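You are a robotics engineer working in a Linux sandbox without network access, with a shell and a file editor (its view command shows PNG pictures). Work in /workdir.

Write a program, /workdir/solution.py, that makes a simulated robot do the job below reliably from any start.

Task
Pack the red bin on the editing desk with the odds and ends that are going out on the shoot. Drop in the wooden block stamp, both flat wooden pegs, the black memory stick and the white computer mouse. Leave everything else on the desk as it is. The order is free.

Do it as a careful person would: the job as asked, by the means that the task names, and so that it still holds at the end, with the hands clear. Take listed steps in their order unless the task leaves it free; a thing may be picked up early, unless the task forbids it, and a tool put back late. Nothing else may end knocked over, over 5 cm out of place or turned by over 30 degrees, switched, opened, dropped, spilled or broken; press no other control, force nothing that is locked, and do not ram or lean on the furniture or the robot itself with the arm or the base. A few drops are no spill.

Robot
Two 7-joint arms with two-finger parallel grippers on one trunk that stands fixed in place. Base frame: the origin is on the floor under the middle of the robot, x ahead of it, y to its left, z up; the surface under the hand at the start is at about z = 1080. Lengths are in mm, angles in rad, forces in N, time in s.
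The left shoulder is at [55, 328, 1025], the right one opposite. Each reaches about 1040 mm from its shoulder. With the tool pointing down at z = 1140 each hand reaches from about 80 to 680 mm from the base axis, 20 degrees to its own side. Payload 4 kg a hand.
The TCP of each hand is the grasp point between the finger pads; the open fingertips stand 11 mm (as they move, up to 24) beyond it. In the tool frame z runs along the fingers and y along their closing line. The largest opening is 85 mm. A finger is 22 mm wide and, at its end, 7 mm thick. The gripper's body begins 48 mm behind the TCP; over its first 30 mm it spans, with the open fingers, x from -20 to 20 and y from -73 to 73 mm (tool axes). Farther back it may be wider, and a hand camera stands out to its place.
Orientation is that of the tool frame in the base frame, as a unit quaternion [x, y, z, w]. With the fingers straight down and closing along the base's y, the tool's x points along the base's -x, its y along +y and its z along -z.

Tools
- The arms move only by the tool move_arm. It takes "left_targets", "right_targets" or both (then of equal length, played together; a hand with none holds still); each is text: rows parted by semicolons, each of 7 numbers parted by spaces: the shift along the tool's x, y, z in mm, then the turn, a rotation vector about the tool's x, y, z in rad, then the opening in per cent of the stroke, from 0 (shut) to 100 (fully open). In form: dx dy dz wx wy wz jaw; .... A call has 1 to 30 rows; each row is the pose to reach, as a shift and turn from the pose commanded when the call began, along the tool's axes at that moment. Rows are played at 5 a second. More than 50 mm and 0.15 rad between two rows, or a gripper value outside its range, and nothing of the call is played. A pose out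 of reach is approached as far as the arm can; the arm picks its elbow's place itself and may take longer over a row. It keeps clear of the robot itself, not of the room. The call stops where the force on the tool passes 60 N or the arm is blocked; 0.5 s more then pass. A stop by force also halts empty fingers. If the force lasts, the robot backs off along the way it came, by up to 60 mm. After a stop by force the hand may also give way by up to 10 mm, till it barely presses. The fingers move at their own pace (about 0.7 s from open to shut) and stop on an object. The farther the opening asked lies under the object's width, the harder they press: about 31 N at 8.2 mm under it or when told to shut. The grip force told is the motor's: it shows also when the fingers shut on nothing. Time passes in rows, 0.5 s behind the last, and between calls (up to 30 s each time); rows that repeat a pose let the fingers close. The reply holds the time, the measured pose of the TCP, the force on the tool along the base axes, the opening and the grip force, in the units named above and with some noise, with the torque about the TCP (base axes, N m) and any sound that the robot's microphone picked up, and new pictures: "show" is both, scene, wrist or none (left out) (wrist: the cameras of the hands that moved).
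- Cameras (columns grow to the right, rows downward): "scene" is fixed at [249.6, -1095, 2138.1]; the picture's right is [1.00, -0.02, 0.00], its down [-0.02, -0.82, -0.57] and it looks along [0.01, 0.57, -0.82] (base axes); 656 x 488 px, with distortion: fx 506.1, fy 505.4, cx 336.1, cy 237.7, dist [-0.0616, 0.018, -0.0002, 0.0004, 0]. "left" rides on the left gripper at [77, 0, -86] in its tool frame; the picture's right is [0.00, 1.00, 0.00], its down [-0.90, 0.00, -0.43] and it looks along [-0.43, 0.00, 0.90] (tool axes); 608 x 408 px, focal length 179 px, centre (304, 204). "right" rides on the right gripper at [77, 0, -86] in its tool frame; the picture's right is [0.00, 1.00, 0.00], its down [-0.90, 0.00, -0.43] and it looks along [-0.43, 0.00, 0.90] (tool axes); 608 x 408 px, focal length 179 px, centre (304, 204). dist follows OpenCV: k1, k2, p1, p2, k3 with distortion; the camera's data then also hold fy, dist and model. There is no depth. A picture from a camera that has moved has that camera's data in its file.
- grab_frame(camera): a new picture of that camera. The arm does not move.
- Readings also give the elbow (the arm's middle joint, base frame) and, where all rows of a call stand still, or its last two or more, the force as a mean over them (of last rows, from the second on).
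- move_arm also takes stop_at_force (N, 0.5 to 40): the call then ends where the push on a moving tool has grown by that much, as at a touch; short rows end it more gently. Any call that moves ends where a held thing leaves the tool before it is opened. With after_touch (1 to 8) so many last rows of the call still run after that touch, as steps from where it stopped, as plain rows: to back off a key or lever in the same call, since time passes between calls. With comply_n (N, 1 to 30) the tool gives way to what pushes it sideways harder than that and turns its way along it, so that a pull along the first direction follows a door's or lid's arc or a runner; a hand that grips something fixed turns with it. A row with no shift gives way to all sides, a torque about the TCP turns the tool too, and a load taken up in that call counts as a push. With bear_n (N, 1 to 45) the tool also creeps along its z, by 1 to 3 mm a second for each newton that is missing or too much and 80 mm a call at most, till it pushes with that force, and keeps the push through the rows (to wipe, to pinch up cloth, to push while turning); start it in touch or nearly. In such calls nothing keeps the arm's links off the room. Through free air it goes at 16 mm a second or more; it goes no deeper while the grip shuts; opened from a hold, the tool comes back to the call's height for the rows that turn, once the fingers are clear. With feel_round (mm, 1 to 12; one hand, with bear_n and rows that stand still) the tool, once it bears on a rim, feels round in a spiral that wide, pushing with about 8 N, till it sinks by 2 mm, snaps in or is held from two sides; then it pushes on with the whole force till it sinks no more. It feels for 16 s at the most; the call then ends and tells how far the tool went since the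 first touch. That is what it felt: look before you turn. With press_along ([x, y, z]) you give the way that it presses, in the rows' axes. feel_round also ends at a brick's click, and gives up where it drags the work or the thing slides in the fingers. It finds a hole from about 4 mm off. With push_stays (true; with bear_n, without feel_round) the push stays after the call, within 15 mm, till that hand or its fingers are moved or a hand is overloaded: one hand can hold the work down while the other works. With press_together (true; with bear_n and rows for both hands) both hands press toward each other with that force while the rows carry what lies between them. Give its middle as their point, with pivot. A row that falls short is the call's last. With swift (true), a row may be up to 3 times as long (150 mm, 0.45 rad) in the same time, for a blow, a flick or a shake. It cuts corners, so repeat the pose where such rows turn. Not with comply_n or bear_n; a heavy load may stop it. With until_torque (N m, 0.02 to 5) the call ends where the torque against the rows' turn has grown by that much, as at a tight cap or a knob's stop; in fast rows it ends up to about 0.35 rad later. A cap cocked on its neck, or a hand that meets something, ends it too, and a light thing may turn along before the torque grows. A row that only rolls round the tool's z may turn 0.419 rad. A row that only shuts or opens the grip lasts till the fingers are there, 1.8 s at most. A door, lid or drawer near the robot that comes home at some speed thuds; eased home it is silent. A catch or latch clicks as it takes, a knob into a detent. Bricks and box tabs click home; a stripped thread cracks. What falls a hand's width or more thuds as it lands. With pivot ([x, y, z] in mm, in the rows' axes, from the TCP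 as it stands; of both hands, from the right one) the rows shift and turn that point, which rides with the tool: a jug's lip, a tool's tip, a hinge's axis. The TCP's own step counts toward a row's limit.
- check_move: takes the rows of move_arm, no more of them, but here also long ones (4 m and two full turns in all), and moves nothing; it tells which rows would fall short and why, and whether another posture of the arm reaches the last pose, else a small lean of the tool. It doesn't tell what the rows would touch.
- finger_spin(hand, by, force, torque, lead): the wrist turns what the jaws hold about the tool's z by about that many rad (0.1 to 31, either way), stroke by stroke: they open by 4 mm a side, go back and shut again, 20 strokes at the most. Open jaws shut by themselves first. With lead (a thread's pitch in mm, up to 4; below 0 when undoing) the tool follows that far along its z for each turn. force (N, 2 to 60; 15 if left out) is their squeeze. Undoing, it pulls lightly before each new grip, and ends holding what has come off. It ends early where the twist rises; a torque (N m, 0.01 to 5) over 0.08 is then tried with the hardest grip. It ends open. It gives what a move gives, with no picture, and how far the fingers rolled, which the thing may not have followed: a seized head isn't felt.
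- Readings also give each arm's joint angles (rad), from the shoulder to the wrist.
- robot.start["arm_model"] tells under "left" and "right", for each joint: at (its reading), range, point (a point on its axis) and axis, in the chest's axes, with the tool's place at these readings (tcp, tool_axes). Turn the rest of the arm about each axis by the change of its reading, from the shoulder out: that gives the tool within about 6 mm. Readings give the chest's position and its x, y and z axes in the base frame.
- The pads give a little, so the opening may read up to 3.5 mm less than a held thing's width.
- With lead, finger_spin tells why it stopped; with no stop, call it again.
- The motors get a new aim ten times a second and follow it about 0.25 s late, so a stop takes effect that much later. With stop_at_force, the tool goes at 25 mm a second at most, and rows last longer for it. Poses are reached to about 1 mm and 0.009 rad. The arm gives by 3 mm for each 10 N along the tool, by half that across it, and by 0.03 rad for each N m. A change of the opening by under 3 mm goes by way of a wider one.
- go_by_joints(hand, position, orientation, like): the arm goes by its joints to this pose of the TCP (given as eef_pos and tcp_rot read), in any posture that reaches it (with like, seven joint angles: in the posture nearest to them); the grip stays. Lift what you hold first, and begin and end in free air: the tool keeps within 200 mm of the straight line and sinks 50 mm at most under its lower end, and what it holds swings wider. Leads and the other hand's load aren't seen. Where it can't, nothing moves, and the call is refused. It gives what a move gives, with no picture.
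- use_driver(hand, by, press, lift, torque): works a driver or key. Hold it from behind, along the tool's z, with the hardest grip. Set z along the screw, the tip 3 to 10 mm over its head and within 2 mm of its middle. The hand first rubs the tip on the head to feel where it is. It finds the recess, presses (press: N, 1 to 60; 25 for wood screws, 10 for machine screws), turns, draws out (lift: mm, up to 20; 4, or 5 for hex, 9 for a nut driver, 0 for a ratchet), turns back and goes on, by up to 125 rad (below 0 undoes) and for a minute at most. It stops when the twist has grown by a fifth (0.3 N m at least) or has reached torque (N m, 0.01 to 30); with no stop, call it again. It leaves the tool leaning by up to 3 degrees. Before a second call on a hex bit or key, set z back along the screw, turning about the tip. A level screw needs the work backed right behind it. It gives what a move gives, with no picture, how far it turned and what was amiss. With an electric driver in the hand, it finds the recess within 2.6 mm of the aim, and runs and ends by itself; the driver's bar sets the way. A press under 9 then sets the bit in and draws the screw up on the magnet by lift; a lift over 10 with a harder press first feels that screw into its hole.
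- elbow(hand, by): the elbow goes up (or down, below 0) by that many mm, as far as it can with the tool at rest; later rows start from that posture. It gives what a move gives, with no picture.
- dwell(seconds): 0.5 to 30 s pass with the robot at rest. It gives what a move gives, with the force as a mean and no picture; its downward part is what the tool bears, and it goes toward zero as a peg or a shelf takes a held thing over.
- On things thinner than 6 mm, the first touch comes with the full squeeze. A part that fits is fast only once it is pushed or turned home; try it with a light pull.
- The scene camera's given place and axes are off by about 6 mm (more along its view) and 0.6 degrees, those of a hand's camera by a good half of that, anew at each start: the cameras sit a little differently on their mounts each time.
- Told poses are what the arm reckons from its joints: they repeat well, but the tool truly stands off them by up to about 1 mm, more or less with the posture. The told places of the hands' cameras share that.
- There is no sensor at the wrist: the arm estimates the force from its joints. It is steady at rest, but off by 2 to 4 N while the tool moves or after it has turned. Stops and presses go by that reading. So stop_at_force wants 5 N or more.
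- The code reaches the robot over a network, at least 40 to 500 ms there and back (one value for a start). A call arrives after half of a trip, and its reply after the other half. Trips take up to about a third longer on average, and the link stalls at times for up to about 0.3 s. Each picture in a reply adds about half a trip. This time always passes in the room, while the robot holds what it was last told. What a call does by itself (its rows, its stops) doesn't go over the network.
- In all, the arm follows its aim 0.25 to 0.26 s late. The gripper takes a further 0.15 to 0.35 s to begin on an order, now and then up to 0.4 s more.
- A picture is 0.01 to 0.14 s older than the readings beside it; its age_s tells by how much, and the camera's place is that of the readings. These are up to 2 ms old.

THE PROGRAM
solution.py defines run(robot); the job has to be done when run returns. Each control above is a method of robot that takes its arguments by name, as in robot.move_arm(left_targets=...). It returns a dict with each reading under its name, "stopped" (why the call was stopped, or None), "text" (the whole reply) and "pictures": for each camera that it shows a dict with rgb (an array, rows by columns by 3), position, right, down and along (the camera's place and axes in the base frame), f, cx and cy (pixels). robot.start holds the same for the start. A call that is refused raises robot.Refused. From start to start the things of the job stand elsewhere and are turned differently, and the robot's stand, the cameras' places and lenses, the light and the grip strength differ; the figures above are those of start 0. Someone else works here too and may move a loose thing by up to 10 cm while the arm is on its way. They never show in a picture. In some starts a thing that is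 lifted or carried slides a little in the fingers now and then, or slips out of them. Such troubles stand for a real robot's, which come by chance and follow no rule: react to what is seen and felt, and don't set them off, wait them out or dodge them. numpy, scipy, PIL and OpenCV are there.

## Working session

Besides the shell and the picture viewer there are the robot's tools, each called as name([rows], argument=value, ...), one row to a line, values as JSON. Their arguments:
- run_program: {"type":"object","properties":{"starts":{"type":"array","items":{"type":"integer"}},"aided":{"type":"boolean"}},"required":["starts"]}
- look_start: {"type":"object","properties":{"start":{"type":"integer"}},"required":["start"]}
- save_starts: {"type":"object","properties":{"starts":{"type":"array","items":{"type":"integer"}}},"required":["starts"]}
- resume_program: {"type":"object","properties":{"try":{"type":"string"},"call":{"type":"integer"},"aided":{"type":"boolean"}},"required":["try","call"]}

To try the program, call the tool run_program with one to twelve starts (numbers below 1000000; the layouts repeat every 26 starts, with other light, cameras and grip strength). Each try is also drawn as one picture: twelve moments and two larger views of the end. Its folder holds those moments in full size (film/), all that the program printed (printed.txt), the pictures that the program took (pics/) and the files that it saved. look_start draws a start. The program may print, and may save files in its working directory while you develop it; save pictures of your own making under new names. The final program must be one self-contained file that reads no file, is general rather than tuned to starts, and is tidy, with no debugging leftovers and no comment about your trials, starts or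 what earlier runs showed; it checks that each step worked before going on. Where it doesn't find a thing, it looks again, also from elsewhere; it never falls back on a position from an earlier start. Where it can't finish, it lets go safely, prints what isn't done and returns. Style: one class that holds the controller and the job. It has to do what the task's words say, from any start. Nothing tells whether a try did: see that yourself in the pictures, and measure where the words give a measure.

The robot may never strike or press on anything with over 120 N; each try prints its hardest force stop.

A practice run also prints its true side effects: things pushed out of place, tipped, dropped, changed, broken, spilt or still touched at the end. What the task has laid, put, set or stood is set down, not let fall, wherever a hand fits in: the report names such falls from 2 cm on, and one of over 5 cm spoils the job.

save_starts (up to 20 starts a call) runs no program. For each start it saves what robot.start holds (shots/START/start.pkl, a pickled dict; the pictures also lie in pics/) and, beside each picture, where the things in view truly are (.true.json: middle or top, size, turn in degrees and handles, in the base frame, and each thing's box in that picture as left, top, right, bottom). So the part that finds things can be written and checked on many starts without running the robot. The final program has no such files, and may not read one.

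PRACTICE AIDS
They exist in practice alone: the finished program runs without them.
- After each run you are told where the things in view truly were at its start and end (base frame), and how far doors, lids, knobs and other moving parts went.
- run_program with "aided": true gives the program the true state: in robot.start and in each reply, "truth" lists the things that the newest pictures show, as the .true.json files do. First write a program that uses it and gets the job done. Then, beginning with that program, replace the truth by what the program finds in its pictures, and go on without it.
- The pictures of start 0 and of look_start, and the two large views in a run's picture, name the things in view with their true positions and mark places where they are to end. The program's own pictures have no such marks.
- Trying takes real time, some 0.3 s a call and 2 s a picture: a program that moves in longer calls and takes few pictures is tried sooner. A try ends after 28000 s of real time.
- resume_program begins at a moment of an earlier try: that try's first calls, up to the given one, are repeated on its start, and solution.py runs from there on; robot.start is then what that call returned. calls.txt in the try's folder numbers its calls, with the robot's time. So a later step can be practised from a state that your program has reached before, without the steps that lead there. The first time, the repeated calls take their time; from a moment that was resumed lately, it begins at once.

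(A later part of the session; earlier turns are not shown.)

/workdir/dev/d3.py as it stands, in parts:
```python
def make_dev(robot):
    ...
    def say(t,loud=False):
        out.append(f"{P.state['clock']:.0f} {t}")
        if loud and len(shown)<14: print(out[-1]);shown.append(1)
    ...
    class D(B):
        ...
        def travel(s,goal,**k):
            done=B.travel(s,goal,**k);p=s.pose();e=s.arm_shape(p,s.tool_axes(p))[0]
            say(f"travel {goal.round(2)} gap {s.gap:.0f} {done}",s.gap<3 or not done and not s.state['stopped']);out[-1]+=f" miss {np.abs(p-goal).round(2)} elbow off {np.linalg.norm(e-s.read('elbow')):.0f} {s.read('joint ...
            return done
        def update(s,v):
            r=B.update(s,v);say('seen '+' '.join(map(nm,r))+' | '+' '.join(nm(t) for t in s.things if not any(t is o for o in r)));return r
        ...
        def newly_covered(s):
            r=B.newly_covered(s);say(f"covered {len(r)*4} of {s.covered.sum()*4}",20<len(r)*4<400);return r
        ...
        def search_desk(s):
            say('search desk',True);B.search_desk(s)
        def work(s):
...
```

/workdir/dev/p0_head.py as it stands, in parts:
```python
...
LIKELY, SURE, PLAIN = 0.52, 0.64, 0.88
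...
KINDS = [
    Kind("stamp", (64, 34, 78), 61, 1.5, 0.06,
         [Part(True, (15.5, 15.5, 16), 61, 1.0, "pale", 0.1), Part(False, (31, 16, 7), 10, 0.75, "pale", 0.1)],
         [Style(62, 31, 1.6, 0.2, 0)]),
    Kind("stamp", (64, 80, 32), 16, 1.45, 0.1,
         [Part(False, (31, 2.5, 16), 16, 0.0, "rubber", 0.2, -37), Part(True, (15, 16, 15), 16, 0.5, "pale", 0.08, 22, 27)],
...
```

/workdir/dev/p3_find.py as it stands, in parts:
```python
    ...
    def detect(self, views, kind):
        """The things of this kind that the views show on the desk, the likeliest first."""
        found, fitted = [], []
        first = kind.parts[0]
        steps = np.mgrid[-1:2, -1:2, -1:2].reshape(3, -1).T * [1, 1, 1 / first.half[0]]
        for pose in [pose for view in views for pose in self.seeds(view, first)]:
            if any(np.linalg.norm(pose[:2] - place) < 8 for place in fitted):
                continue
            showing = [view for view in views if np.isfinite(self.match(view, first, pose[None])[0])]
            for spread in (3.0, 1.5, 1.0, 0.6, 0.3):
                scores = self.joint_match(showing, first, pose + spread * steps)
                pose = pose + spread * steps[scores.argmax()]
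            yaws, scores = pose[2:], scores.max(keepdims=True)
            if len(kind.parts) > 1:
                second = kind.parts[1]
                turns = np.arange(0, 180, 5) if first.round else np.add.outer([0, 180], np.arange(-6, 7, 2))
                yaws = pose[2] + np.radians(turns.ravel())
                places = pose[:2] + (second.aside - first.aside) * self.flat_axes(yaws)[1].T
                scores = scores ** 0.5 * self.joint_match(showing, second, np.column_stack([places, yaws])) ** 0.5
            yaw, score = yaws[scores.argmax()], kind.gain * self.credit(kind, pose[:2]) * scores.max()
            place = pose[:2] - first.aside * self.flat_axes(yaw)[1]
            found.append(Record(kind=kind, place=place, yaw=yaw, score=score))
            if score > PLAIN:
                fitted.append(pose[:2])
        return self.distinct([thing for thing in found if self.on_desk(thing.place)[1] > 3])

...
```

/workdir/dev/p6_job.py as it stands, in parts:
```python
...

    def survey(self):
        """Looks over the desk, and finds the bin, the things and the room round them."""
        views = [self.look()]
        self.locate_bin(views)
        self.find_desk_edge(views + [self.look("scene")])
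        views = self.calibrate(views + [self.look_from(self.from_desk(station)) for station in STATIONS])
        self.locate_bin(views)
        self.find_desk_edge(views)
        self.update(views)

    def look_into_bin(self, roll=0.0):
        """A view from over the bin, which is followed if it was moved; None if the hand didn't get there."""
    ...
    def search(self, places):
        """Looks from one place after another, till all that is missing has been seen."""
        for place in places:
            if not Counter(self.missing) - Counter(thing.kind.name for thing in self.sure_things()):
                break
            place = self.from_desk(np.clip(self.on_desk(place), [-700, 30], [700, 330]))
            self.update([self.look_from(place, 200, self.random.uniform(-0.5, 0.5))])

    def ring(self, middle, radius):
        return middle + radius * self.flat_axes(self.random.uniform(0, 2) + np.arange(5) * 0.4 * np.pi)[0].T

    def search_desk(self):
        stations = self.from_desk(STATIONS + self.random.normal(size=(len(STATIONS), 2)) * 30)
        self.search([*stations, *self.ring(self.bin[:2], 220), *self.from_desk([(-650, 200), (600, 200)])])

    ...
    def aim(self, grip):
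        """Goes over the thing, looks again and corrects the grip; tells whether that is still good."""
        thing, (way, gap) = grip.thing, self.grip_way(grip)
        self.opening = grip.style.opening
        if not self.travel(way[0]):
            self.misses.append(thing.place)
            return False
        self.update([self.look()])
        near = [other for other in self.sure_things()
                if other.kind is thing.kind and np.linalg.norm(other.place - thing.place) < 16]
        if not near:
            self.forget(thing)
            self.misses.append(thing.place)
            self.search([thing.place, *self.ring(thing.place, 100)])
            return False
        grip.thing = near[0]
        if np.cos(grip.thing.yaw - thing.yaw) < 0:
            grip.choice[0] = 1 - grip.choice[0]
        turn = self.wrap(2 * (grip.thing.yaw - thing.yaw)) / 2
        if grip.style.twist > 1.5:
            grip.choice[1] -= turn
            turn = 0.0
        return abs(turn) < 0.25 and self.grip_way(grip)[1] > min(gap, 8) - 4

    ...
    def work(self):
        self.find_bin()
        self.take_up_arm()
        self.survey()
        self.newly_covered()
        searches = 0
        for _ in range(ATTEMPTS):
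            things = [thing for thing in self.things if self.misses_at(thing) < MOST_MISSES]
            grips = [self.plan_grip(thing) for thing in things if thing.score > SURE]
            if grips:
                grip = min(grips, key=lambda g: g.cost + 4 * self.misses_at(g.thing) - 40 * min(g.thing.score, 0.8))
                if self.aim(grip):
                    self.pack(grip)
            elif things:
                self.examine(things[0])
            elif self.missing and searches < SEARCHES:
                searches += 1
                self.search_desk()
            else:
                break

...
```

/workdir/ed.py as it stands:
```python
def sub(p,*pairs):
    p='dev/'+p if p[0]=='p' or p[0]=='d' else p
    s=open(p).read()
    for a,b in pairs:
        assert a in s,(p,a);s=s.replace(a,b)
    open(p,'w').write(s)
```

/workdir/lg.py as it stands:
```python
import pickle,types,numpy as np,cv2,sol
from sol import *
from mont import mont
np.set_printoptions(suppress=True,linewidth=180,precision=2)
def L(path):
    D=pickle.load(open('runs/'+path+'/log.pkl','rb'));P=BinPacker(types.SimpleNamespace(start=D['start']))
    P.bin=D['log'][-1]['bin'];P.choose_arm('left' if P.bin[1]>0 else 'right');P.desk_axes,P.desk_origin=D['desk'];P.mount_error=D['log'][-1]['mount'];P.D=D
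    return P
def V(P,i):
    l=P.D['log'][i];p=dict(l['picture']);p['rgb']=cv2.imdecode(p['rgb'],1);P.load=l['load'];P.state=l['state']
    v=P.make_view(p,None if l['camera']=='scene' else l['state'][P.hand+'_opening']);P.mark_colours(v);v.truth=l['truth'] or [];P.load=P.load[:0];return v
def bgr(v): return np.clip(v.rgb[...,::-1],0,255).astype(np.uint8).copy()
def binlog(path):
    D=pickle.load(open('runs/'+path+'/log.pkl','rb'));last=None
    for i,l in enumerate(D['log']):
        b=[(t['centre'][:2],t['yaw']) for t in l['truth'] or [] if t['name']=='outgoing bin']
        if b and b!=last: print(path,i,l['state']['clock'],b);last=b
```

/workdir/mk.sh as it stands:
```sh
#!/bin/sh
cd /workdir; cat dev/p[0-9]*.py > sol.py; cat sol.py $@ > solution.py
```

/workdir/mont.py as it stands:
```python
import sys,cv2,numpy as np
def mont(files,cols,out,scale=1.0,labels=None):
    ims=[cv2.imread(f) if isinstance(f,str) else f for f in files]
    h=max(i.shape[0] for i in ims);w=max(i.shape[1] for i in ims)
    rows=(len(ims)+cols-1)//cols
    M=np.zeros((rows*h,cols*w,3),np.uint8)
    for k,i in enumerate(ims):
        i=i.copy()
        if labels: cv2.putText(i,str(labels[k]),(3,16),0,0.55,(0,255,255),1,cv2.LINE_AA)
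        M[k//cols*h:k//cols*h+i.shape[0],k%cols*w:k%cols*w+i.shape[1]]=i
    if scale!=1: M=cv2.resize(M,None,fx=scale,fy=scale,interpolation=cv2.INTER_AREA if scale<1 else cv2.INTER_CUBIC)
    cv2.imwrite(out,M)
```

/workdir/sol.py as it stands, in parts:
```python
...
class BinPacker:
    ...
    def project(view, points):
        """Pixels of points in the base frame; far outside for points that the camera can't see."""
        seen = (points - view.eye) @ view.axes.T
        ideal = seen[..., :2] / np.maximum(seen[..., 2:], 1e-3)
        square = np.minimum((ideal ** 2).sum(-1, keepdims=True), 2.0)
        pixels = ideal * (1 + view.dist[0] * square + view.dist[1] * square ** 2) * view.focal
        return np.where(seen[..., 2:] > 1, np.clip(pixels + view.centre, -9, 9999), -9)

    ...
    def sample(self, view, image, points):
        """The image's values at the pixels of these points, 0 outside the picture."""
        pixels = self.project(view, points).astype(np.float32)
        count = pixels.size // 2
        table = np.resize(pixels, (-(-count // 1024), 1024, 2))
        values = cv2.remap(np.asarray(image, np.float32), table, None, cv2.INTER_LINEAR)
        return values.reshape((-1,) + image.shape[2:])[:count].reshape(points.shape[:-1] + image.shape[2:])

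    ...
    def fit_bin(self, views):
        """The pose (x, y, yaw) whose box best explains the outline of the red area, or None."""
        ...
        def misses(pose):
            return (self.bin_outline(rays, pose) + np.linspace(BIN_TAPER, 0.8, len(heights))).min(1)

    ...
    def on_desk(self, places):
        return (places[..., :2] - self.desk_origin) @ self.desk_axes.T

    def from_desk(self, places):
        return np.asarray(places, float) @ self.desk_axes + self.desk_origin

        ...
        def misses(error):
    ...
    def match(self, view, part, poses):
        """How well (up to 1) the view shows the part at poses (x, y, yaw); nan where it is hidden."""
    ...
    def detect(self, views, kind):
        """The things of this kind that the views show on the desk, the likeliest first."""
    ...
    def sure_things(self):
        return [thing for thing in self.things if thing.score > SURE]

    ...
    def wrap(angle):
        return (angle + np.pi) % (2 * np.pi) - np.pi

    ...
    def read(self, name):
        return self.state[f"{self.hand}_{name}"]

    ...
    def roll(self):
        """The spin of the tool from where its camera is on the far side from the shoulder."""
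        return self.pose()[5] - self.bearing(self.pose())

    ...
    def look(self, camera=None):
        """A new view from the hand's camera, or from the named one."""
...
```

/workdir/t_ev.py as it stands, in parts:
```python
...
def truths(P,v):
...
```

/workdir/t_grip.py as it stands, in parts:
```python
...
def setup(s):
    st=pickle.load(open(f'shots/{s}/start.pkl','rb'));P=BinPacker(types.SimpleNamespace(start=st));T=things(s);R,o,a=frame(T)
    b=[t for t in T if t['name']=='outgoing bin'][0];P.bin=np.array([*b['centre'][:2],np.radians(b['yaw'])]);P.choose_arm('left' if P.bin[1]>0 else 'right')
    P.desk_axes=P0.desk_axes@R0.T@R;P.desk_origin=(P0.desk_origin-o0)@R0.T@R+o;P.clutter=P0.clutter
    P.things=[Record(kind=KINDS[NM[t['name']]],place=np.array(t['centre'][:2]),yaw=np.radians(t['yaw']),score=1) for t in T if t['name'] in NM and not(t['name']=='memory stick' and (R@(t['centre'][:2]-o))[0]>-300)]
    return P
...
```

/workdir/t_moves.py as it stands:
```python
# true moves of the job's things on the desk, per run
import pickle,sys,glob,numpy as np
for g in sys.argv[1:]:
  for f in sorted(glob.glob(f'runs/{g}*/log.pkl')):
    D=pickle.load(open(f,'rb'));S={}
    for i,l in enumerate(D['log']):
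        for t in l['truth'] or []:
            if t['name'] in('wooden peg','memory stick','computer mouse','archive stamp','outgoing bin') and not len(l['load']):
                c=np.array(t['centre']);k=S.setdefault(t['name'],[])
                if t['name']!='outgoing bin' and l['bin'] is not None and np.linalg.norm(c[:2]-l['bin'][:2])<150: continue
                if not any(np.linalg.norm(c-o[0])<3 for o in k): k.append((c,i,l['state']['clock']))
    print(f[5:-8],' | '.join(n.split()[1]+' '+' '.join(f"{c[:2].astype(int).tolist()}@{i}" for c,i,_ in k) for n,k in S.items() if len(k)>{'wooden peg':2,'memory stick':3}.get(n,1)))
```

```bash
cd /workdir && export OMP_NUM_THREADS=1 && cat > t_x.py <<'EOF'
from t_ev import *
ims=[];lab=[]
for path,n0,at in(('011_start13',2,(293,2)),('015_start16',0,(-479,78)),('012_start4',0,(-414,23))):
    P=L(path);P.bin=P.D['log'][10]['bin'];out=[]
    for i in[0,*range(2,24)]:
        if len(P.D['log'][i]['load']): continue
        v=V(P,i)
        for n,c,y,t in truths(P,v):
            if n==n0 and np.linalg.norm(P.on_desk(c)-at)<10 and P.sample(v,v.clear,c[None])[0]>.5:
                px=P.project(v,c);scale=200;r=75*v.focal[0]/((c-v.eye)@v.axes[2]);M=np.array([[scale/2/r,0,scale/2-px[0]*scale/2/r],[0,scale/2/r,scale/2-px[1]*scale/2/r]])
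                F=[f for f in P.detect([v],KINDS[n]) if np.linalg.norm(f.place-c[:2])<15]
                m=[P.match(v,pt,np.array([[*c[:2],y]]))[0] for pt in KINDS[n].parts]
                out.append((np.linalg.norm(c-v.eye),cv2.warpAffine(bgr(v),M,(scale,scale),flags=cv2.INTER_CUBIC),f"{i} {F[0].score if F else 0:.2f} "+' '.join(f"{x:.2f}" for x in m)))
    out.sort(key=lambda o:o[0]);print(path,len(out))
    for o in (out*6)[:6]: ims.append(o[1]);lab.append(o[2])
mont(ims,6,'v/a.png',1,lab)
EOF
python t_x.py; python t_moves.py 011; grep " seen " runs/015_start16/trace.txt | cut -c1-150;  grep " seen " runs/011_start13/trace.txt | cut -c1-170 | head -4
```

```text
011_start13 7
015_start16 4
012_start4 4
011_start11 
011_start13 
011_start39 
47 seen stick3@[335. 832.]/94 0.96 peg2@[142. 614.]/123 0.94 mouse5@[709. 143.]/148 0.91 peg2@[591. 237.]/96 0.85 | 
68 seen stamp0@[ 78. 722.]/141 0.91 peg2@[141. 614.]/121 0.89 | stick3@[335. 832.]/94 0.96 mouse5@[709. 143.]/148 0.91 peg2@[591. 237.]/96 0.85
112 seen stamp0@[ 77. 721.]/138 0.87 | stick3@[335. 832.]/94 0.96 mouse5@[709. 143.]/148 0.91 peg2@[591. 237.]/96 0.85
154 seen mouse5@[707. 144.]/151 0.96 | stick3@[335. 832.]/94 0.96 peg2@[591. 237.]/96 0.85
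205 seen peg2@[589. 238.]/97 0.95 | stick3@[335. 832.]/94 0.96
250 seen stick3@[335. 835.]/95 0.88 | 
60 seen mouse4@[707. 146.]/149 0.94 stick3@[280. 767.]/94 0.94 peg2@[221. 495.]/38 0.83 stamp0@[159. 710.]/115 0.76 peg2@[549. 104.]/145 0.67 peg2@[224. 449.]/131 0.57 | 
83 seen stick3@[281. 767.]/94 0.94 stamp0@[160. 714.]/105 0.53 | mouse4@[707. 146.]/149 0.94 peg2@[221. 495.]/38 0.83 peg2@[549. 104.]/145 0.67 peg2@[224. 449.]/131 0.57
128 seen mouse4@[708. 146.]/149 0.97 stamp1@[619. 200.]/60 0.52 | peg2@[221. 495.]/38 0.83 peg2@[549. 104.]/145 0.67 peg2@[224. 449.]/131 0.57 stamp0@[160. 714.]/105 0.53
173 seen peg2@[220. 492.]/38 0.93 peg2@[230. 442.]/122 0.56 | peg2@[549. 104.]/145 0.67 stamp1@[619. 200.]/60 0.52 stamp0@[160. 714.]/105 0.52
```

View /workdir/v/a.png

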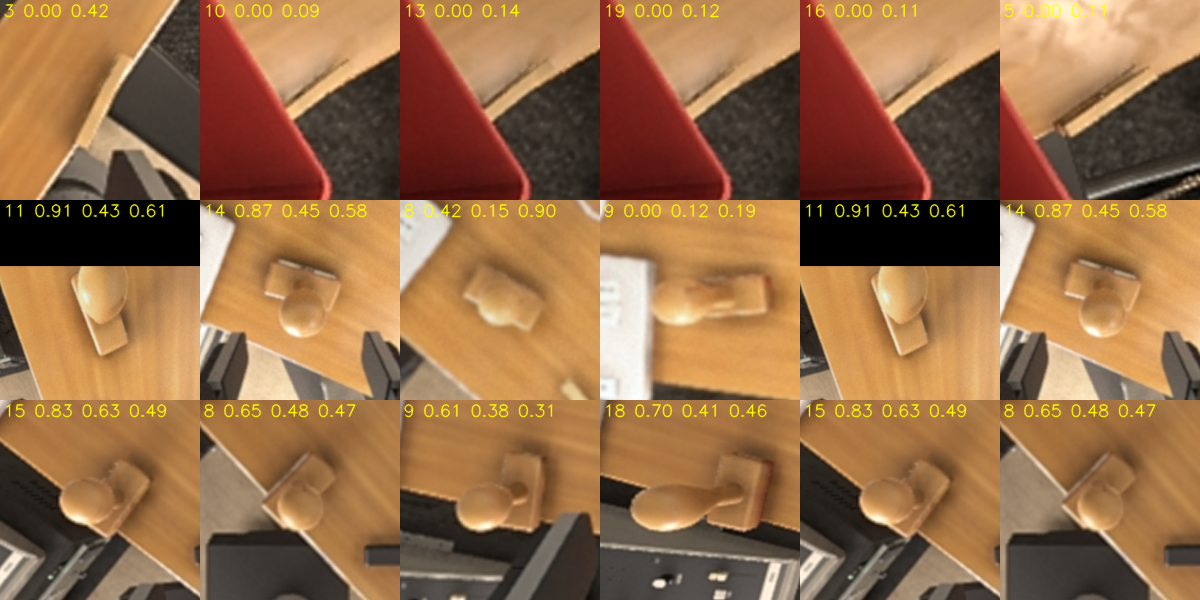

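```bash
cd /workdir && export OMP_NUM_THREADS=1 && cat > t_x.py <<'EOF'
from t_grip import *
R=[]
for s in range(26):
    P=setup(s)
    R+=[(P.on_desk(t.place)[1].round(),s,t.kind.name,round(np.degrees(P.wrap(2*(t.yaw-np.arctan2(*P.desk_axes[0][::-1])))/2))) for t in P.things]
    if len(P.things)<5: print(s,'only',[t.kind.name for t in P.things],end='; ')
print();print([(float(r[0]),*r[1:]) for r in sorted(R)[:16]])
for p in sorted(__import__('glob').glob('runs/01[1-5]*/log.pkl')):
    P=L(p[5:-8]);T=[t for l in P.D['log'][:10] for t in l['truth'] or [] if t['name']=='computer mouse']
    print(p[5:-8],P.on_desk(np.array(T[0]['centre']))[1].round(1),end='; ')
EOF
python t_x.py; grep -n "549\|54[0-9]\. " runs/011_start13/trace.txt | cut -c1-180 | tail -8
```

```text
0 only ['stamp', 'peg', 'peg', 'mouse']; 1 only ['stamp', 'peg', 'stick', 'mouse']; 6 only ['stamp', 'peg', 'stick', 'mouse']; 10 only ['stamp', 'peg', 'stick', 'mouse']; 14 only ['stamp', 'peg', 'stick', 'mouse']; 15 only ['stamp', 'peg', 'stick', 'mouse']; 16 only ['stamp', 'peg', 'stick', 'mouse']; 20 only ['stamp', 'peg', 'stick', 'mouse']; 21 only ['stamp', 'peg', 'stick', 'mouse']; 22 only ['stamp', 'peg', 'stick', 'mouse']; 25 only ['stamp', 'stick', 'mouse']; 
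[(2.0, 13, 'peg', 8), (15.0, 22, 'stamp', -9), (21.0, 4, 'peg', 5), (24.0, 4, 'stamp', -86), (25.0, 2, 'peg', 42), (25.0, 23, 'peg', 77), (26.0, 1, 'peg', 70), (26.0, 18, 'peg', -5), (27.0, 19, 'peg', -25), (30.0, 3, 'peg', -43), (31.0, 12, 'peg', -32), (31.0, 15, 'peg', 17), (33.0, 7, 'peg', 79), (33.0, 13, 'peg', 85), (37.0, 19, 'peg', -59), (42.0, 17, 'stick', 85)]
011_start11 146.8; 011_start13 147.6; 011_start39 148.1; 012_start1 143.6; 012_start2 147.5; 012_start3 148.6; 012_start4 145.0; 013_start3 148.4; 013_start5 145.9; 013_start6 147.4; 013_start7 145.2; 014_start10 146.0; 014_start12 142.9; 014_start14 148.6; 014_start8 145.5; 015_start15 146.8; 015_start16 150.0; 015_start17 145.9; 015_start18 146.2; 015_start19 143.1; 015_start20 148.5; 22:60 seen mouse4@[707. 146.]/149 0.94 stick3@[280. 767.]/94 0.94 peg2@[221. 495.]/38 0.83 stamp0@[159. 710.]/115 0.76 peg2@[549. 104.]/145 0.67 peg2@[224. 449.]/131 0.57 | 
30:83 seen stick3@[281. 767.]/94 0.94 stamp0@[160. 714.]/105 0.53 | mouse4@[707. 146.]/149 0.94 peg2@[221. 495.]/38 0.83 peg2@[549. 104.]/145 0.67 peg2@[224. 449.]/131 0.57
47:128 seen mouse4@[708. 146.]/149 0.97 stamp1@[619. 200.]/60 0.52 | peg2@[221. 495.]/38 0.83 peg2@[549. 104.]/145 0.67 peg2@[224. 449.]/131 0.57 stamp0@[160. 714.]/105 0.53
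64:173 seen peg2@[220. 492.]/38 0.93 peg2@[230. 442.]/122 0.56 | peg2@[549. 104.]/145 0.67 stamp1@[619. 200.]/60 0.52 stamp0@[160. 714.]/105 0.52
78:211 grip peg2@[549. 104.]/145 0.67 o40 [ 0.67  0.    0.08  0.   -0.04  0.78] gap 25 cost 0.0
81:217 seen peg2@[548. 105.]/138 0.85 | peg2@[230. 442.]/122 0.56 stamp1@[619. 200.]/60 0.52 stamp0@[160. 714.]/105 0.52
82:217 aim peg2@[549. 104.]/145 0.67 True gap 25
84:227 close peg2@[548. 105.]/138 0.85 True 10.0
```

```bash
cd /workdir && export OMP_NUM_THREADS=1 && python - <<'EOF'
from ed import sub
sub('p3_find.py',("self.on_desk(thing.place)[1] > 3]","self.on_desk(thing.place)[1] > -10]"))
sub('t_ev.py',("g[:5])","g[:5 if on else 14])"))
EOF
./mk.sh dev/d3.py dev/r1.py; N=40 python t_ev.py 2 011 012 013 014 015; python t_surv.py 011 014 015
```

```text
2 188 pct 5/20/50 [0.54 0.84 0.93] close [0.49 0.57 0.6  0.77 0.84 0.85] err90 [2.71 2.45 3.92] close max [ 4.52  4.6  11.09]
  worst [('1113', 0, 0.88, 374, 0.0), ('1113', 7, 0.74, 344, 0.0), ('1139', 0, 0.88, 368, 0.0), ('122', 2, 0.48, 347, 0.0), ('124', 3, 0.58, 335, 0.0)]
  false 131 [(0.8, '136', 23, 'on1'), (0.79, '137', 38, 'on1'), (0.77, '123', 16, 'on1'), (0.77, '123', 27, 'on1'), (0.77, '123', 32, 'on1')]
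  false 56 [(0.68, '122', 26, [-183, -3]), (0.59, '136', 7, [-298, 10]), (0.59, '136', 34, [130, 6]), (0.59, '136', 35, [129, 5]), (0.58, '1519', 6, [-165, 7]), (0.57, '1111', 0, [-256, 6]), (0.57, '1111', 13, [-248, 0]), (0.57, '1111', 16, [-248, 0]), (0.57, '1111', 25, [-248, 0]), (0.57, '122', 25, [-486, 451]), (0.57, '122', 34, [-188, 8]), (0.56, '1111', 10, [-250, 1]), (0.56, '1111', 19, [-250, 0]), (0.56, '1111', 22, [-249, 0])]
011_start11 5s  false 
011_start13 6s  2:0.69@[293.   2.] false peg0.57@[-178.    3.]
011_start39 6s  2:0.75@[293.   3.] false peg0.52@[-159.    8.]
014_start10 6s  0:0.82@[-332.  184.] false 
014_start12 6s  false 
014_start14 6s  false 
014_start8 6s  2:0.78@[235.  72.] false 
015_start15 7s  0:0.79@[-340.  217.] false stamp0.59@[-189.   -9.]
015_start16 6s  MISS0@[-479.   78.] false 
015_start17 6s  false 
015_start18 6s  false 
015_start19 7s  false 
015_start20 7s  false 
```

```bash
cd /workdir && export OMP_NUM_THREADS=1 && python - <<'EOF'
from ed import sub
sub('p6_job.py',
('''        self.search([*stations, *self.ring(self.bin[:2], 220), *self.from_desk([(-650, 200), (600, 200)])])''',
'''        doubtful = [thing.place for thing in self.things if thing.score <= SURE]
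        self.search([*doubtful, *stations, *self.ring(self.bin[:2], 220), *self.from_desk([(-650, 200), (600, 200)])])'''),
("        self.survey()\n        self.newly_covered()","        self.survey()\n        self.search_desk()\n        self.newly_covered()"),
('''        if not self.travel(way[0]):
            self.misses.append(thing.place)
            return False
        self.update([self.look()])
''','''        view = self.look() if self.travel(way[0]) else None
        if view is None or self.bin_strayed(view):
            self.misses.append(thing.place)
            self.look_into_bin()
            return False
        self.update([view])
'''),
("    def survey(self):",'''    def bin_strayed(self, view):
        """Whether a view that shows only part of the bin suggests that it was moved."""
        pose = self.fit_bin([view])
        return pose is not None and 20 < np.linalg.norm(pose[:2] - self.bin[:2]) < 125

    def survey(self):'''))
sub('d3.py',("            say('search desk',True);B.search_desk(s)","            say('search desk',len(s.sure_things())<len(s.missing));B.search_desk(s)\n        def bin_strayed(s,v):\n            r=B.bin_strayed(s,v)\n            if r: say('bin strayed',True)\n            return r"))
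EOF
./mk.sh dev/d3.py dev/r1.py; python -c "import solution"
```

```text
(no output)
```

run_program(starts=[22,23,25,26,65,50], aided=true)

```text
start 22: the program ran to its end; ended at 410 s after 154 calls; force stops 0; side effects: none; picture: runs/016_start22/film.png
truly, at the start (base frame, mm): archive stamp middle [448.0, -243.0, 1119.0], turned -146.0 degrees; outgoing bin middle [382.0, -495.0, 1150.0], turned -135.0 degrees; wooden peg middle [664.0, -107.0, 1083.0], turned 73.0 degrees; memory stick middle [529.0, -236.0, 1084.0], turned 146.0 degrees; computer mouse middle [111.0, -743.0, 1096.0], turned -120.0 degrees; wooden peg jaw middle [662.0, -113.0, 1090.0], turned to -0.0 degrees (shut 0.0, open 10.0); earbud middle [772.0, -247.0, 1085.0], turned -67.0 degrees; keyboard right key middle [695.0, 21.0, 1091.0], slid to -0.0 (shut 0.0, open 2.0); keyboard page down key middle [739.0, -23.0, 1091.0], slid to -0.0 (shut 0.0, open 2.0); keyboard page up key middle [753.0, -37.0, 1091.0], slid to -0.0 (shut 0.0, open 2.0); keyboard up key middle [724.0, 21.0, 1091.0], slid to -0.0 (shut 0.0, open 2.0); keyboard down key middle [710.0, 35.0, 1091.0], slid to -0.0 (shut 0.0, open 2.0); keyboard end key middle [753.0, -8.0, 1091.0], slid to -0.0 (shut 0.0, open 2.0); keyboard home key middle [768.0, -23.0, 1091.0], slid to -0.0 (shut 0.0, open 2.0); mixer channel eight pan knob middle [471.0, 449.0, 810.0], turned to -0.0 degrees (shut -135.0, open 135.0); mixer channel nine pan knob middle [490.0, 429.0, 810.0], turned to -0.0 degrees (shut -135.0, open 135.0)
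truly, at the end (base frame, mm): archive stamp middle [370.0, -404.0, 1123.0], turned -177.0 degrees; outgoing bin middle [382.0, -495.0, 1150.0], turned -135.0 degrees; wooden peg middle [404.0, -592.0, 1087.0], turned -61.0 degrees; wooden peg middle [479.0, -492.0, 1087.0], turned -104.0 degrees; memory stick middle [424.0, -464.0, 1088.0], turned 118.0 degrees; computer mouse middle [310.0, -492.0, 1097.0], turned -70.0 degrees; wooden peg jaw middle [401.0, -586.0, 1093.0], turned to -0.0 degrees (shut 0.0, open 10.0); wooden peg jaw middle [481.0, -485.0, 1093.0], turned to -0.0 degrees (shut 0.0, open 10.0); mixer channel eight pan knob middle [471.0, 449.0, 810.0], turned to -0.0 degrees (shut -135.0, open 135.0); mixer channel nine pan knob middle [490.0, 429.0, 810.0], turned to -0.0 degrees (shut -135.0, open 135.0); mixer channel eight fader middle [413.0, 391.0, 782.0], slid to 30.0 (shut 0.0, open 60.0); mixer channel seven pan knob middle [451.0, 468.0, 810.0], turned to -0.0 degrees (shut -135.0, open 135.0); mixer channel ten pan knob middle [509.0, 410.0, 810.0], turned to -0.0 degrees (shut -135.0, open 135.0); mixer channel ten fader middle [452.0, 352.0, 782.0], slid to 30.0 (shut 0.0, open 60.0); mixer channel six pan knob middle [432.0, 487.0, 810.0], turned to -0.0 degrees (shut -135.0, open 135.0); mixer channel eight bass knob middle [494.0, 472.0, 820.0], turned to -0.0 degrees (shut -135.0, open 135.0)
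truly, parts that move: wooden peg jaw turns from 0 (shut) to 10 (open) degrees: -0 at the start, -0 to -0 on the way, -0 at the end; keyboard right key slides from 0 (shut) to 2 (open) mm: -0 at the start, -0 to -0 on the way, -0 at the end; keyboard page down key slides from 0 (shut) to 2 (open) mm: -0 at the start, -0 to -0 on the way, -0 at the end; keyboard page up key slides from 0 (shut) to 2 (open) mm: -0 at the start, -0 to -0 on the way, -0 at the end; keyboard up key slides from 0 (shut) to 2 (open) mm: -0 at the start, -0 to -0 on the way, -0 at the end; keyboard down key slides from 0 (shut) to 2 (open) mm: -0 at the start, -0 to -0 on the way, -0 at the end; keyboard end key slides from 0 (shut) to 2 (open) mm: -0 at the start, -0 to -0 on the way, -0 at the end; keyboard home key slides from 0 (shut) to 2 (open) mm: -0 at the start, -0 to -0 on the way, -0 at the end
139 STOP stopped in row 7 (right hand): the held thing left the tool; at [ 113. -745. 1188.]
224 close stick3@[ 536. -240.]/147 0.90 False 0.0
354 aim stick3@[ 536. -240.]/147 0.90 False gap 1
All five things are in the bin.
pics 32

start 23: the program ran to its end; ended at 375 s after 128 calls; force stops 0; side effects: none; picture: runs/016_start23/film.png
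truly, at the start (base frame, mm): archive stamp middle [586.0, -405.0, 1119.0], turned -44.0 degrees; outgoing bin middle [421.0, -522.0, 1150.0], turned -46.0 degrees; wooden peg middle [682.0, -230.0, 1083.0], turned -89.0 degrees; wooden peg middle [-8.0, -687.0, 1083.0], turned -60.0 degrees; memory stick middle [610.0, -148.0, 1084.0], turned 167.0 degrees; computer mouse middle [111.0, -743.0, 1096.0], turned -120.0 degrees; wooden peg jaw middle [682.0, -223.0, 1090.0], turned to -0.0 degrees (shut 0.0, open 10.0); earbud middle [772.0, -247.0, 1085.0], turned -67.0 degrees; keyboard right key middle [695.0, 21.0, 1091.0], slid to -0.0 (shut 0.0, open 2.0); keyboard page down key middle [739.0, -23.0, 1091.0], slid to -0.0 (shut 0.0, open 2.0); keyboard page up key middle [753.0, -37.0, 1091.0], slid to -0.0 (shut 0.0, open 2.0); keyboard up key middle [724.0, 21.0, 1091.0], slid to -0.0 (shut 0.0, open 2.0); keyboard down key middle [710.0, 35.0, 1091.0], slid to -0.0 (shut 0.0, open 2.0); keyboard end key middle [753.0, -8.0, 1091.0], slid to -0.0 (shut 0.0, open 2.0); keyboard home key middle [768.0, -23.0, 1091.0], slid to -0.0 (shut 0.0, open 2.0); mixer channel eight pan knob middle [471.0, 449.0, 810.0], turned to -0.0 degrees (shut -135.0, open 135.0)
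truly, at the end (base frame, mm): archive stamp middle [506.0, -520.0, 1123.0], turned -77.0 degrees; outgoing bin middle [421.0, -522.0, 1150.0], turned -46.0 degrees; wooden peg middle [431.0, -568.0, 1087.0], turned 157.0 degrees; wooden peg middle [415.0, -615.0, 1087.0], turned 10.0 degrees; memory stick middle [333.0, -522.0, 1088.0], turned 169.0 degrees; computer mouse middle [419.0, -441.0, 1097.0], turned -19.0 degrees; wooden peg jaw middle [437.0, -571.0, 1093.0], turned to -0.0 degrees (shut 0.0, open 10.0); wooden peg jaw middle [408.0, -616.0, 1093.0], turned to -0.0 degrees (shut 0.0, open 10.0); mixer channel eight pan knob middle [471.0, 449.0, 810.0], turned to -0.0 degrees (shut -135.0, open 135.0); mixer channel nine pan knob middle [490.0, 429.0, 810.0], turned to -0.0 degrees (shut -135.0, open 135.0); mixer channel eight fader middle [413.0, 391.0, 782.0], slid to 30.0 (shut 0.0, open 60.0); mixer channel seven pan knob middle [451.0, 468.0, 810.0], turned to -0.0 degrees (shut -135.0, open 135.0); mixer channel ten pan knob middle [509.0, 410.0, 810.0], turned to -0.0 degrees (shut -135.0, open 135.0); mixer channel ten fader middle [452.0, 352.0, 782.0], slid to 30.0 (shut 0.0, open 60.0); mixer channel six pan knob middle [432.0, 487.0, 810.0], turned to -0.0 degrees (shut -135.0, open 135.0); mixer channel eight bass knob middle [494.0, 472.0, 820.0], turned to -0.0 degrees (shut -135.0, open 135.0)
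truly, parts that move: wooden peg jaw turns from 0 (shut) to 10 (open) degrees: -0 at the start, -0 to -0 on the way, -0 at the end; keyboard right key slides from 0 (shut) to 2 (open) mm: -0 at the start, -0 to -0 on the way, -0 at the end; keyboard page down key slides from 0 (shut) to 2 (open) mm: -0 at the start, -0 to -0 on the way, -0 at the end; keyboard page up key slides from 0 (shut) to 2 (open) mm: -0 at the start, -0 to -0 on the way, -0 at the end; keyboard up key slides from 0 (shut) to 2 (open) mm: -0 at the start, -0 to -0 on the way, -0 at the end; keyboard down key slides from 0 (shut) to 2 (open) mm: -0 at the start, -0 to -0 on the way, -0 at the end; keyboard end key slides from 0 (shut) to 2 (open) mm: -0 at the start, -0 to -0 on the way, -0 at the end; keyboard home key slides from 0 (shut) to 2 (open) mm: -0 at the start, -0 to -0 on the way, -0 at the end
346 bin [ 415.52 -530.59    0.78] by 10.7
374 bin [ 422.19 -521.98    0.77] by 10.9
All five things are in the bin.
pics 26

start 25: the program ran to its end; ended at 347 s after 133 calls; force stops 0; side effects: none; picture: runs/016_start25/film.png
truly, at the start (base frame, mm): archive stamp middle [345.0, 635.0, 1119.0], turned 171.0 degrees; outgoing bin middle [460.0, 417.0, 1150.0], turned -45.0 degrees; memory stick middle [273.0, 604.0, 1084.0], turned 131.0 degrees; computer mouse middle [708.0, 147.0, 1096.0], turned -30.0 degrees; wooden peg jaw middle [630.0, 268.0, 1090.0], turned to -0.0 degrees (shut 0.0, open 10.0); desk top middle [734.0, 455.0, 1057.0], slid to -0.0 (shut -140.0, open 60.0); cue sheet page middle [650.0, 699.0, 1272.0], its own corners [[516.0, 677.0, 1255.0], [642.0, 563.0, 1258.0], [785.0, 722.0, 1275.0], [658.0, 835.0, 1275.0]], 100%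 lying open; travel mug middle [422.0, 816.0, 1165.0], turned -45.0 degrees; travel mug lid middle [422.0, 816.0, 1262.0], turned -45.0 degrees; chair left armrest middle [465.0, -35.0, 889.0], turned to -0.0 degrees (shut -18.0, open 18.0); chair right armrest middle [772.0, -526.0, 889.0], turned to -0.0 degrees (shut -18.0, open 18.0); earbud middle [212.0, 808.0, 1085.0], turned 23.0 degrees; chair seat middle [569.0, -313.0, 707.0], turned to 0.0 degrees (shut 0.0, open 360.0)
truly, at the end (base frame, mm): archive stamp middle [416.0, 459.0, 1123.0], turned 94.0 degrees; outgoing bin middle [501.0, 468.0, 1150.0], turned -46.0 degrees; wooden peg middle [499.0, 380.0, 1087.0], turned -164.0 degrees; wooden peg middle [499.0, 436.0, 1087.0], turned -160.0 degrees; memory stick middle [589.0, 463.0, 1088.0], turned 109.0 degrees; computer mouse middle [505.0, 557.0, 1097.0], turned 76.0 degrees; wooden peg jaw middle [505.0, 438.0, 1093.0], turned to -0.0 degrees (shut 0.0, open 10.0); wooden peg jaw middle [505.0, 382.0, 1093.0], turned to -0.0 degrees (shut 0.0, open 10.0); cue sheet page middle [650.0, 699.0, 1272.0], its own corners [[516.0, 677.0, 1254.0], [642.0, 563.0, 1257.0], [785.0, 722.0, 1275.0], [658.0, 835.0, 1275.0]], 100% lying open; travel mug lid middle [422.0, 816.0, 1262.0], turned -45.0 degrees; chair left armrest middle [465.0, -35.0, 889.0], turned to -0.0 degrees (shut -18.0, open 18.0); travel mug middle [422.0, 816.0, 1165.0], turned -45.0 degrees; chair right armrest middle [772.0, -526.0, 889.0], turned to -0.0 degrees (shut -18.0, open 18.0); desk top middle [734.0, 455.0, 1057.0], slid to -0.3 (shut -140.0, open 60.0); chair seat middle [569.0, -313.0, 707.0], turned to 0.0 degrees (shut 0.0, open 360.0)
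truly, parts that move: wooden peg jaw turns from 0 (shut) to 10 (open) degrees: -0 at the start, -0 to -0 on the way, -0 at the end; desk top slides from -140 (shut) to 60 (open) mm: -0 at the start, -0.3 to -0 on the way, -0.3 at the end; chair left armrest turns from -18 (shut) to 18 (open) degrees: -0 at the start, -0 to -0 on the way, -0 at the end; chair right armrest turns from -18 (shut) to 18 (open) degrees: -0 at the start, -0 to -0 on the way, -0 at the end; chair seat turns from 0 (shut) to 360 (open) degrees: 0 at the start, 0 to 0 on the way, 0 at the end; keyboard page up key slides from 0 (shut) to 2 (open) mm: -0 at the start, -0 to -0 on the way, -0 at the end; keyboard page down key slides from 0 (shut) to 2 (open) mm: -0 at the start, -0 to -0 on the way, -0 at the end; keyboard home key slides from 0 (shut) to 2 (open) mm: -0 at the start, -0 to -0 on the way, -0 at the end
71 bin strayed
77 bin [501.68 467.97   0.77] by 65.7
80 aim stamp0@[346. 635.]/173 0.88 False gap 17
All five things are in the bin.
pics 29

start 26: the program ran to its end; ended at 428 s after 142 calls; force stops 0; side effects: none; picture: runs/016_start26/film.png
truly, at the start (base frame, mm): archive stamp middle [676.0, -122.0, 1119.0], turned -9.0 degrees; outgoing bin middle [447.0, -544.0, 1150.0], turned 56.0 degrees; wooden peg middle [595.0, -158.0, 1083.0], turned 138.0 degrees; wooden peg middle [322.0, -738.0, 1083.0], turned 174.0 degrees; computer mouse middle [111.0, -743.0, 1096.0], turned -120.0 degrees; wooden peg jaw middle [600.0, -163.0, 1090.0], turned to -0.0 degrees (shut 0.0, open 10.0); earbud middle [772.0, -247.0, 1085.0], turned -67.0 degrees; keyboard right key middle [695.0, 21.0, 1091.0], slid to -0.0 (shut 0.0, open 2.0); keyboard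 page down key middle [739.0, -23.0, 1091.0], slid to -0.0 (shut 0.0, open 2.0); keyboard page up key middle [753.0, -37.0, 1091.0], slid to -0.0 (shut 0.0, open 2.0); keyboard up key middle [724.0, 21.0, 1091.0], slid to -0.0 (shut 0.0, open 2.0); keyboard down key middle [710.0, 35.0, 1091.0], slid to -0.0 (shut 0.0, open 2.0); keyboard end key middle [753.0, -8.0, 1091.0], slid to -0.0 (shut 0.0, open 2.0); keyboard home key middle [768.0, -23.0, 1091.0], slid to -0.0 (shut 0.0, open 2.0); mixer channel eight pan knob middle [471.0, 449.0, 810.0], turned to -0.0 degrees (shut -135.0, open 135.0); mixer channel nine pan knob middle [490.0, 429.0, 810.0], turned to -0.0 degrees (shut -135.0, open 135.0)
truly, at the end (base frame, mm): archive stamp middle [487.0, -645.0, 1123.0], turned -80.0 degrees; outgoing bin middle [447.0, -544.0, 1150.0], turned 56.0 degrees; wooden peg middle [542.0, -511.0, 1086.0], turned 179.0 degrees; wooden peg middle [366.0, -571.0, 1086.0], turned 121.0 degrees; memory stick middle [502.0, -554.0, 1088.0], turned 133.0 degrees; computer mouse middle [433.0, -462.0, 1097.0], turned 7.0 degrees; wooden peg jaw middle [370.0, -577.0, 1093.0], turned to -0.0 degrees (shut 0.0, open 10.0); wooden peg jaw middle [549.0, -511.0, 1093.0], turned to -0.0 degrees (shut 0.0, open 10.0); mixer channel eight pan knob middle [471.0, 449.0, 810.0], turned to -0.0 degrees (shut -135.0, open 135.0); mixer channel nine pan knob middle [490.0, 429.0, 810.0], turned to -0.0 degrees (shut -135.0, open 135.0); mixer channel eight fader middle [413.0, 391.0, 782.0], slid to 30.0 (shut 0.0, open 60.0); mixer channel seven pan knob middle [451.0, 468.0, 810.0], turned to -0.0 degrees (shut -135.0, open 135.0); mixer channel ten pan knob middle [509.0, 410.0,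 810.0], turned to -0.0 degrees (shut -135.0, open 135.0); mixer channel ten fader middle [452.0, 352.0, 782.0], slid to 30.0 (shut 0.0, open 60.0); mixer channel six pan knob middle [432.0, 487.0, 810.0], turned to -0.0 degrees (shut -135.0, open 135.0); mixer channel eight bass knob middle [494.0, 472.0, 820.0], turned to -0.0 degrees (shut -135.0, open 135.0)
truly, parts that move: wooden peg jaw turns from 0 (shut) to 10 (open) degrees: -0 at the start, -0 to -0 on the way, -0 at the end; keyboard right key slides from 0 (shut) to 2 (open) mm: -0 at the start, -0 to -0 on the way, -0 at the end; keyboard page down key slides from 0 (shut) to 2 (open) mm: -0 at the start, -0 to -0 on the way, -0 at the end; keyboard page up key slides from 0 (shut) to 2 (open) mm: -0 at the start, -0 to -0 on the way, -0 at the end; keyboard up key slides from 0 (shut) to 2 (open) mm: -0 at the start, -0 to -0 on the way, -0 at the end; keyboard down key slides from 0 (shut) to 2 (open) mm: -0 at the start, -0 to -0 on the way, -0 at the end; keyboard end key slides from 0 (shut) to 2 (open) mm: -0 at the start, -0 to -0 on the way, -0 at the end; keyboard home key slides from 0 (shut) to 2 (open) mm: -0 at the start, -0 to -0 on the way, -0 at the end
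96 STOP stopped in row 8 (right hand): the held thing left the tool; at [ 113. -740. 1104.]
All five things are in the bin.
pics 29

start 65: the program ran to its end; ended at 345 s after 123 calls; force stops 0; side effects: post bin was pushed out of place; picture: runs/016_start65/film.png
truly, at the start (base frame, mm): archive stamp middle [160.0, 711.0, 1119.0], turned -68.0 degrees; outgoing bin middle [437.0, 406.0, 1150.0], turned 138.0 degrees; wooden peg middle [222.0, 495.0, 1083.0], turned 38.0 degrees; wooden peg middle [547.0, 106.0, 1083.0], turned -39.0 degrees; memory stick middle [280.0, 774.0, 1084.0], turned 94.0 degrees; computer mouse middle [708.0, 147.0, 1096.0], turned -30.0 degrees; wooden peg jaw middle [542.0, 110.0, 1090.0], turned to -0.0 degrees (shut 0.0, open 10.0); mouse mat middle [772.0, 133.0, 1081.0], turned -53.0 degrees; desk top middle [734.0, 455.0, 1057.0], slid to -0.0 (shut -140.0, open 60.0); memory stick middle [804.0, 452.0, 1084.0], turned -35.0 degrees; memory stick middle [870.0, 411.0, 1084.0], turned -55.0 degrees; charging lead small plug middle [972.0, 214.0, 1083.0], turned -111.0 degrees; chair left armrest middle [465.0, -35.0, 889.0], turned to -0.0 degrees (shut -18.0, open 18.0); standing desk up key middle [834.0, -222.0, 1027.0], slid to -0.0 (shut 0.0, open 2.0); mobile phone middle [904.0, -34.0, 1084.0], turned -49.0 degrees; charging lead wide plug middle [913.0, 407.0, 1084.0], turned 168.0 degrees
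truly, at the end (base frame, mm): archive stamp middle [336.0, 447.0, 1123.0], turned -133.0 degrees; outgoing bin middle [425.0, 460.0, 1150.0], turned 136.0 degrees; wooden peg middle [456.0, 516.0, 1087.0], turned -166.0 degrees; memory stick middle [429.0, 556.0, 1088.0], turned -10.0 degrees; computer mouse middle [518.0, 456.0, 1097.0], turned 3.0 degrees; wooden peg jaw middle [417.0, 375.0, 1093.0], turned to -0.0 degrees (shut 0.0, open 10.0); wooden peg jaw middle [463.0, 517.0, 1093.0], turned to -0.0 degrees (shut 0.0, open 10.0); standing desk up key middle [834.0, -222.0, 1027.0], slid to -0.0 (shut 0.0, open 2.0); chair left armrest middle [465.0, -35.0, 889.0], turned to -0.0 degrees (shut -18.0, open 18.0); standing desk first memory key middle [868.0, -258.0, 1027.0], slid to -0.0 (shut 0.0, open 2.0); travel mug lid middle [422.0, 816.0, 1262.0], turned -45.0 degrees; standing desk second memory key middle [885.0, -276.0, 1027.0], slid to -0.0 (shut 0.0, open 2.0); cue sheet page middle [650.0, 699.0, 1272.0], its own corners [[516.0, 677.0, 1254.0], [642.0, 563.0, 1257.0], [785.0, 722.0, 1275.0], [658.0, 835.0, 1275.0]], 100% lying open; chair right armrest middle [772.0, -526.0, 889.0], turned to -0.0 degrees (shut -18.0, open 18.0); travel mug middle [422.0, 816.0, 1165.0], turned -45.0 degrees; chair seat middle [569.0, -313.0, 707.0], turned to 0.0 degrees (shut 0.0, open 360.0)
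truly, parts that move: wooden peg jaw turns from 0 (shut) to 10 (open) degrees: -0 at the start, -0 to -0 on the way, -0 at the end; desk top slides from -140 (shut) to 60 (open) mm: -0 at the start, -0.3 to -0 on the way, -0.3 at the end; chair left armrest turns from -18 (shut) to 18 (open) degrees: -0 at the start, -0 to -0 on the way, -0 at the end; standing desk up key slides from 0 (shut) to 2 (open) mm: -0 at the start, -0 to -0 on the way, -0 at the end; standing desk first memory key slides from 0 (shut) to 2 (open) mm: -0 at the start, -0 to -0 on the way, -0 at the end; standing desk second memory key slides from 0 (shut) to 2 (open) mm: -0 at the start, -0 to -0 on the way, -0 at the end; chair right armrest turns from -18 (shut) to 18 (open) degrees: -0 at the start, -0 to -0 on the way, -0 at the end; chair seat turns from 0 (shut) to 360 (open) degrees: 0 at the start, 0 to 0 on the way, 0 at the end
4 travel [ 394.55  389.55 1340.      0.05   -0.3     2.38] gap 21 False
All five things are in the bin.
pics 26

start 50: the simulator could not run this start; take another
```

```bash
cd /workdir && export OMP_NUM_THREADS=1 && python t_moves.py 016; head -4 runs/016_start65/trace.txt | cut -c1-250; head -8 runs/016_start65/calls.txt | cut -c1-200; python - <<'EOF'
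from lg import *
for r in('016_start65','011_start39','011_start13'):
    P=L(r);st=P.D['start'];P.state=st;print(r,P.read('eef_pos'),P.read('joint angles'),P.read('elbow'),P.pose(),P.roll(),P.D['log'][0]['bin']);print(P.D['out'][0][:230])
print(st['arm_model']['left']['range']);print(np.array(st['arm_model']['left']['point']),np.array(st['arm_model']['left']['axis']),st['arm_model']['left']['at'])
EOF
ls runs/016_start65 runs/016_start65/film
```

```text
016_start22 stick [529, -236]@0 [417, -839]@4 [376, -905]@4 [578, -219]@22 | mouse [111, -743]@0 [125, -685]@16
016_start23 
016_start25 bin [460, 417]@0 [501, 468]@11
016_start26 mouse [111, -743]@0 [114, -712]@12
016_start65 bin [421, 458]@0 [425, 460]@22
4 travel [ 394.55  389.55 1340.      0.05   -0.3     2.38] gap 21 False miss [ 63.95 260.85  85.6    0.06   0.36   0.09] elbow off 271 [1.901, 0.648, 2.169, 1.414, -0.536, 1.391, -2.384]
pic 0
13 bin [419.72 464.85  -0.77] by 71.2
pic 1
1 1.8 s move_arm
2 4.5 s move_arm
3 12.6 s go_by_joints
4 12.8 s grab_frame
5 13.5 s grab_frame
6 19.1 s move_arm
7 19.4 s grab_frame
8 23.8 s move_arm
016_start65 [617.1, 193.3, 1129.5] [0.55, 0.826, 1.255, 0.59, -0.888, 2.023, -3.06] [332.1, 174.8, 1305.9] [ 617.1   193.3  1129.5     0.     -0.      3.14] 3.380133289121953 [444.4  398.41  -0.73]
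4 travel [ 394.55  389.55 1340.      0.05   -0.3     2.38] gap 21 False miss [ 63.95 260.85  85.6    0.06   0.36   0.09] elbow off 271 [1.901, 0.648, 2.169, 1.414, -0.536, 1.391, -2.384]
011_start39 [616.7, 193.5, 1129.3] [0.55, 0.826, 1.26, 0.59, -0.894, 2.025, -3.06] [333.0, 175.2, 1304.9] [ 616.7   193.5  1129.3     0.      0.      3.14] 3.3820437802683534 [432.49 399.71  -0.73]
5 travel [ 394.2   392.54 1340.      0.06   -0.29    2.38] gap 25 False miss [107.2  200.84  38.7    0.06   0.62   0.25] elbow off 296 [1.937, 0.649, 2.347, 1.564, -0.646, 1.107, -2.339]
011_start13 [616.8, 193.1, 1129.4] [0.335, 0.709, 0.323, 0.567, 2.923, -1.885, -0.154] [322.0, 244.8, 1342.9] [ 616.8   193.1  1129.4     0.      0.     -3.14] -2.900505515169355 [439.08 408.16   0.84]
9 travel [ 392.99  398.66 1340.      0.06   -0.29   -2.  ] gap 36 True miss [0.21 0.86 0.4  0.   0.   0.  ] elbow off 103 [1.222, 0.229, 2.033, 0.951, 2.73, -2.0, -0.579]
[[-3.05433, 3.05433], [-2.19911, 2.19911], [-3.05433, 3.05433], [0.03491, 2.53073], [-3.05433, 3.05433], [-2.04204, 2.04204], [-3.05433, 3.05433]]
[[  60.   330.  -128.4]
 [  61.8  335.1    0. ]
 [ 193.1  296.2  159.8]
 [ 321.8  245.   318.3]
 [ 517.2  208.4  381.3]
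 [ 616.8  193.1  414. ]
 [ 616.8  193.2  246.5]] [[ 0.    0.   -1.  ]
 [ 0.33  0.94  0.  ]
 [ 0.61 -0.21  0.76]
 [ 0.08  0.97  0.21]
 [ 0.94 -0.15  0.31]
 [-0.15 -0.99  0.  ]
 [-0.   -0.   -1.  ]] [0.33458, 0.70808, 0.32289, 0.56776, 2.92273, -1.88478, -0.15429]
runs/016_start65:
calls.txt
film
film.png
log.pkl
pics
printed.txt
solution.py
trace.txt

runs/016_start65/film:
00_0s.png
01_19s.png
02_41s.png
03_75s.png
04_96s.png
05_119s.png
06_144s.png
07_168s.png
08_203s.png
09_258s.png
10_305s.png
11_345s.png
```

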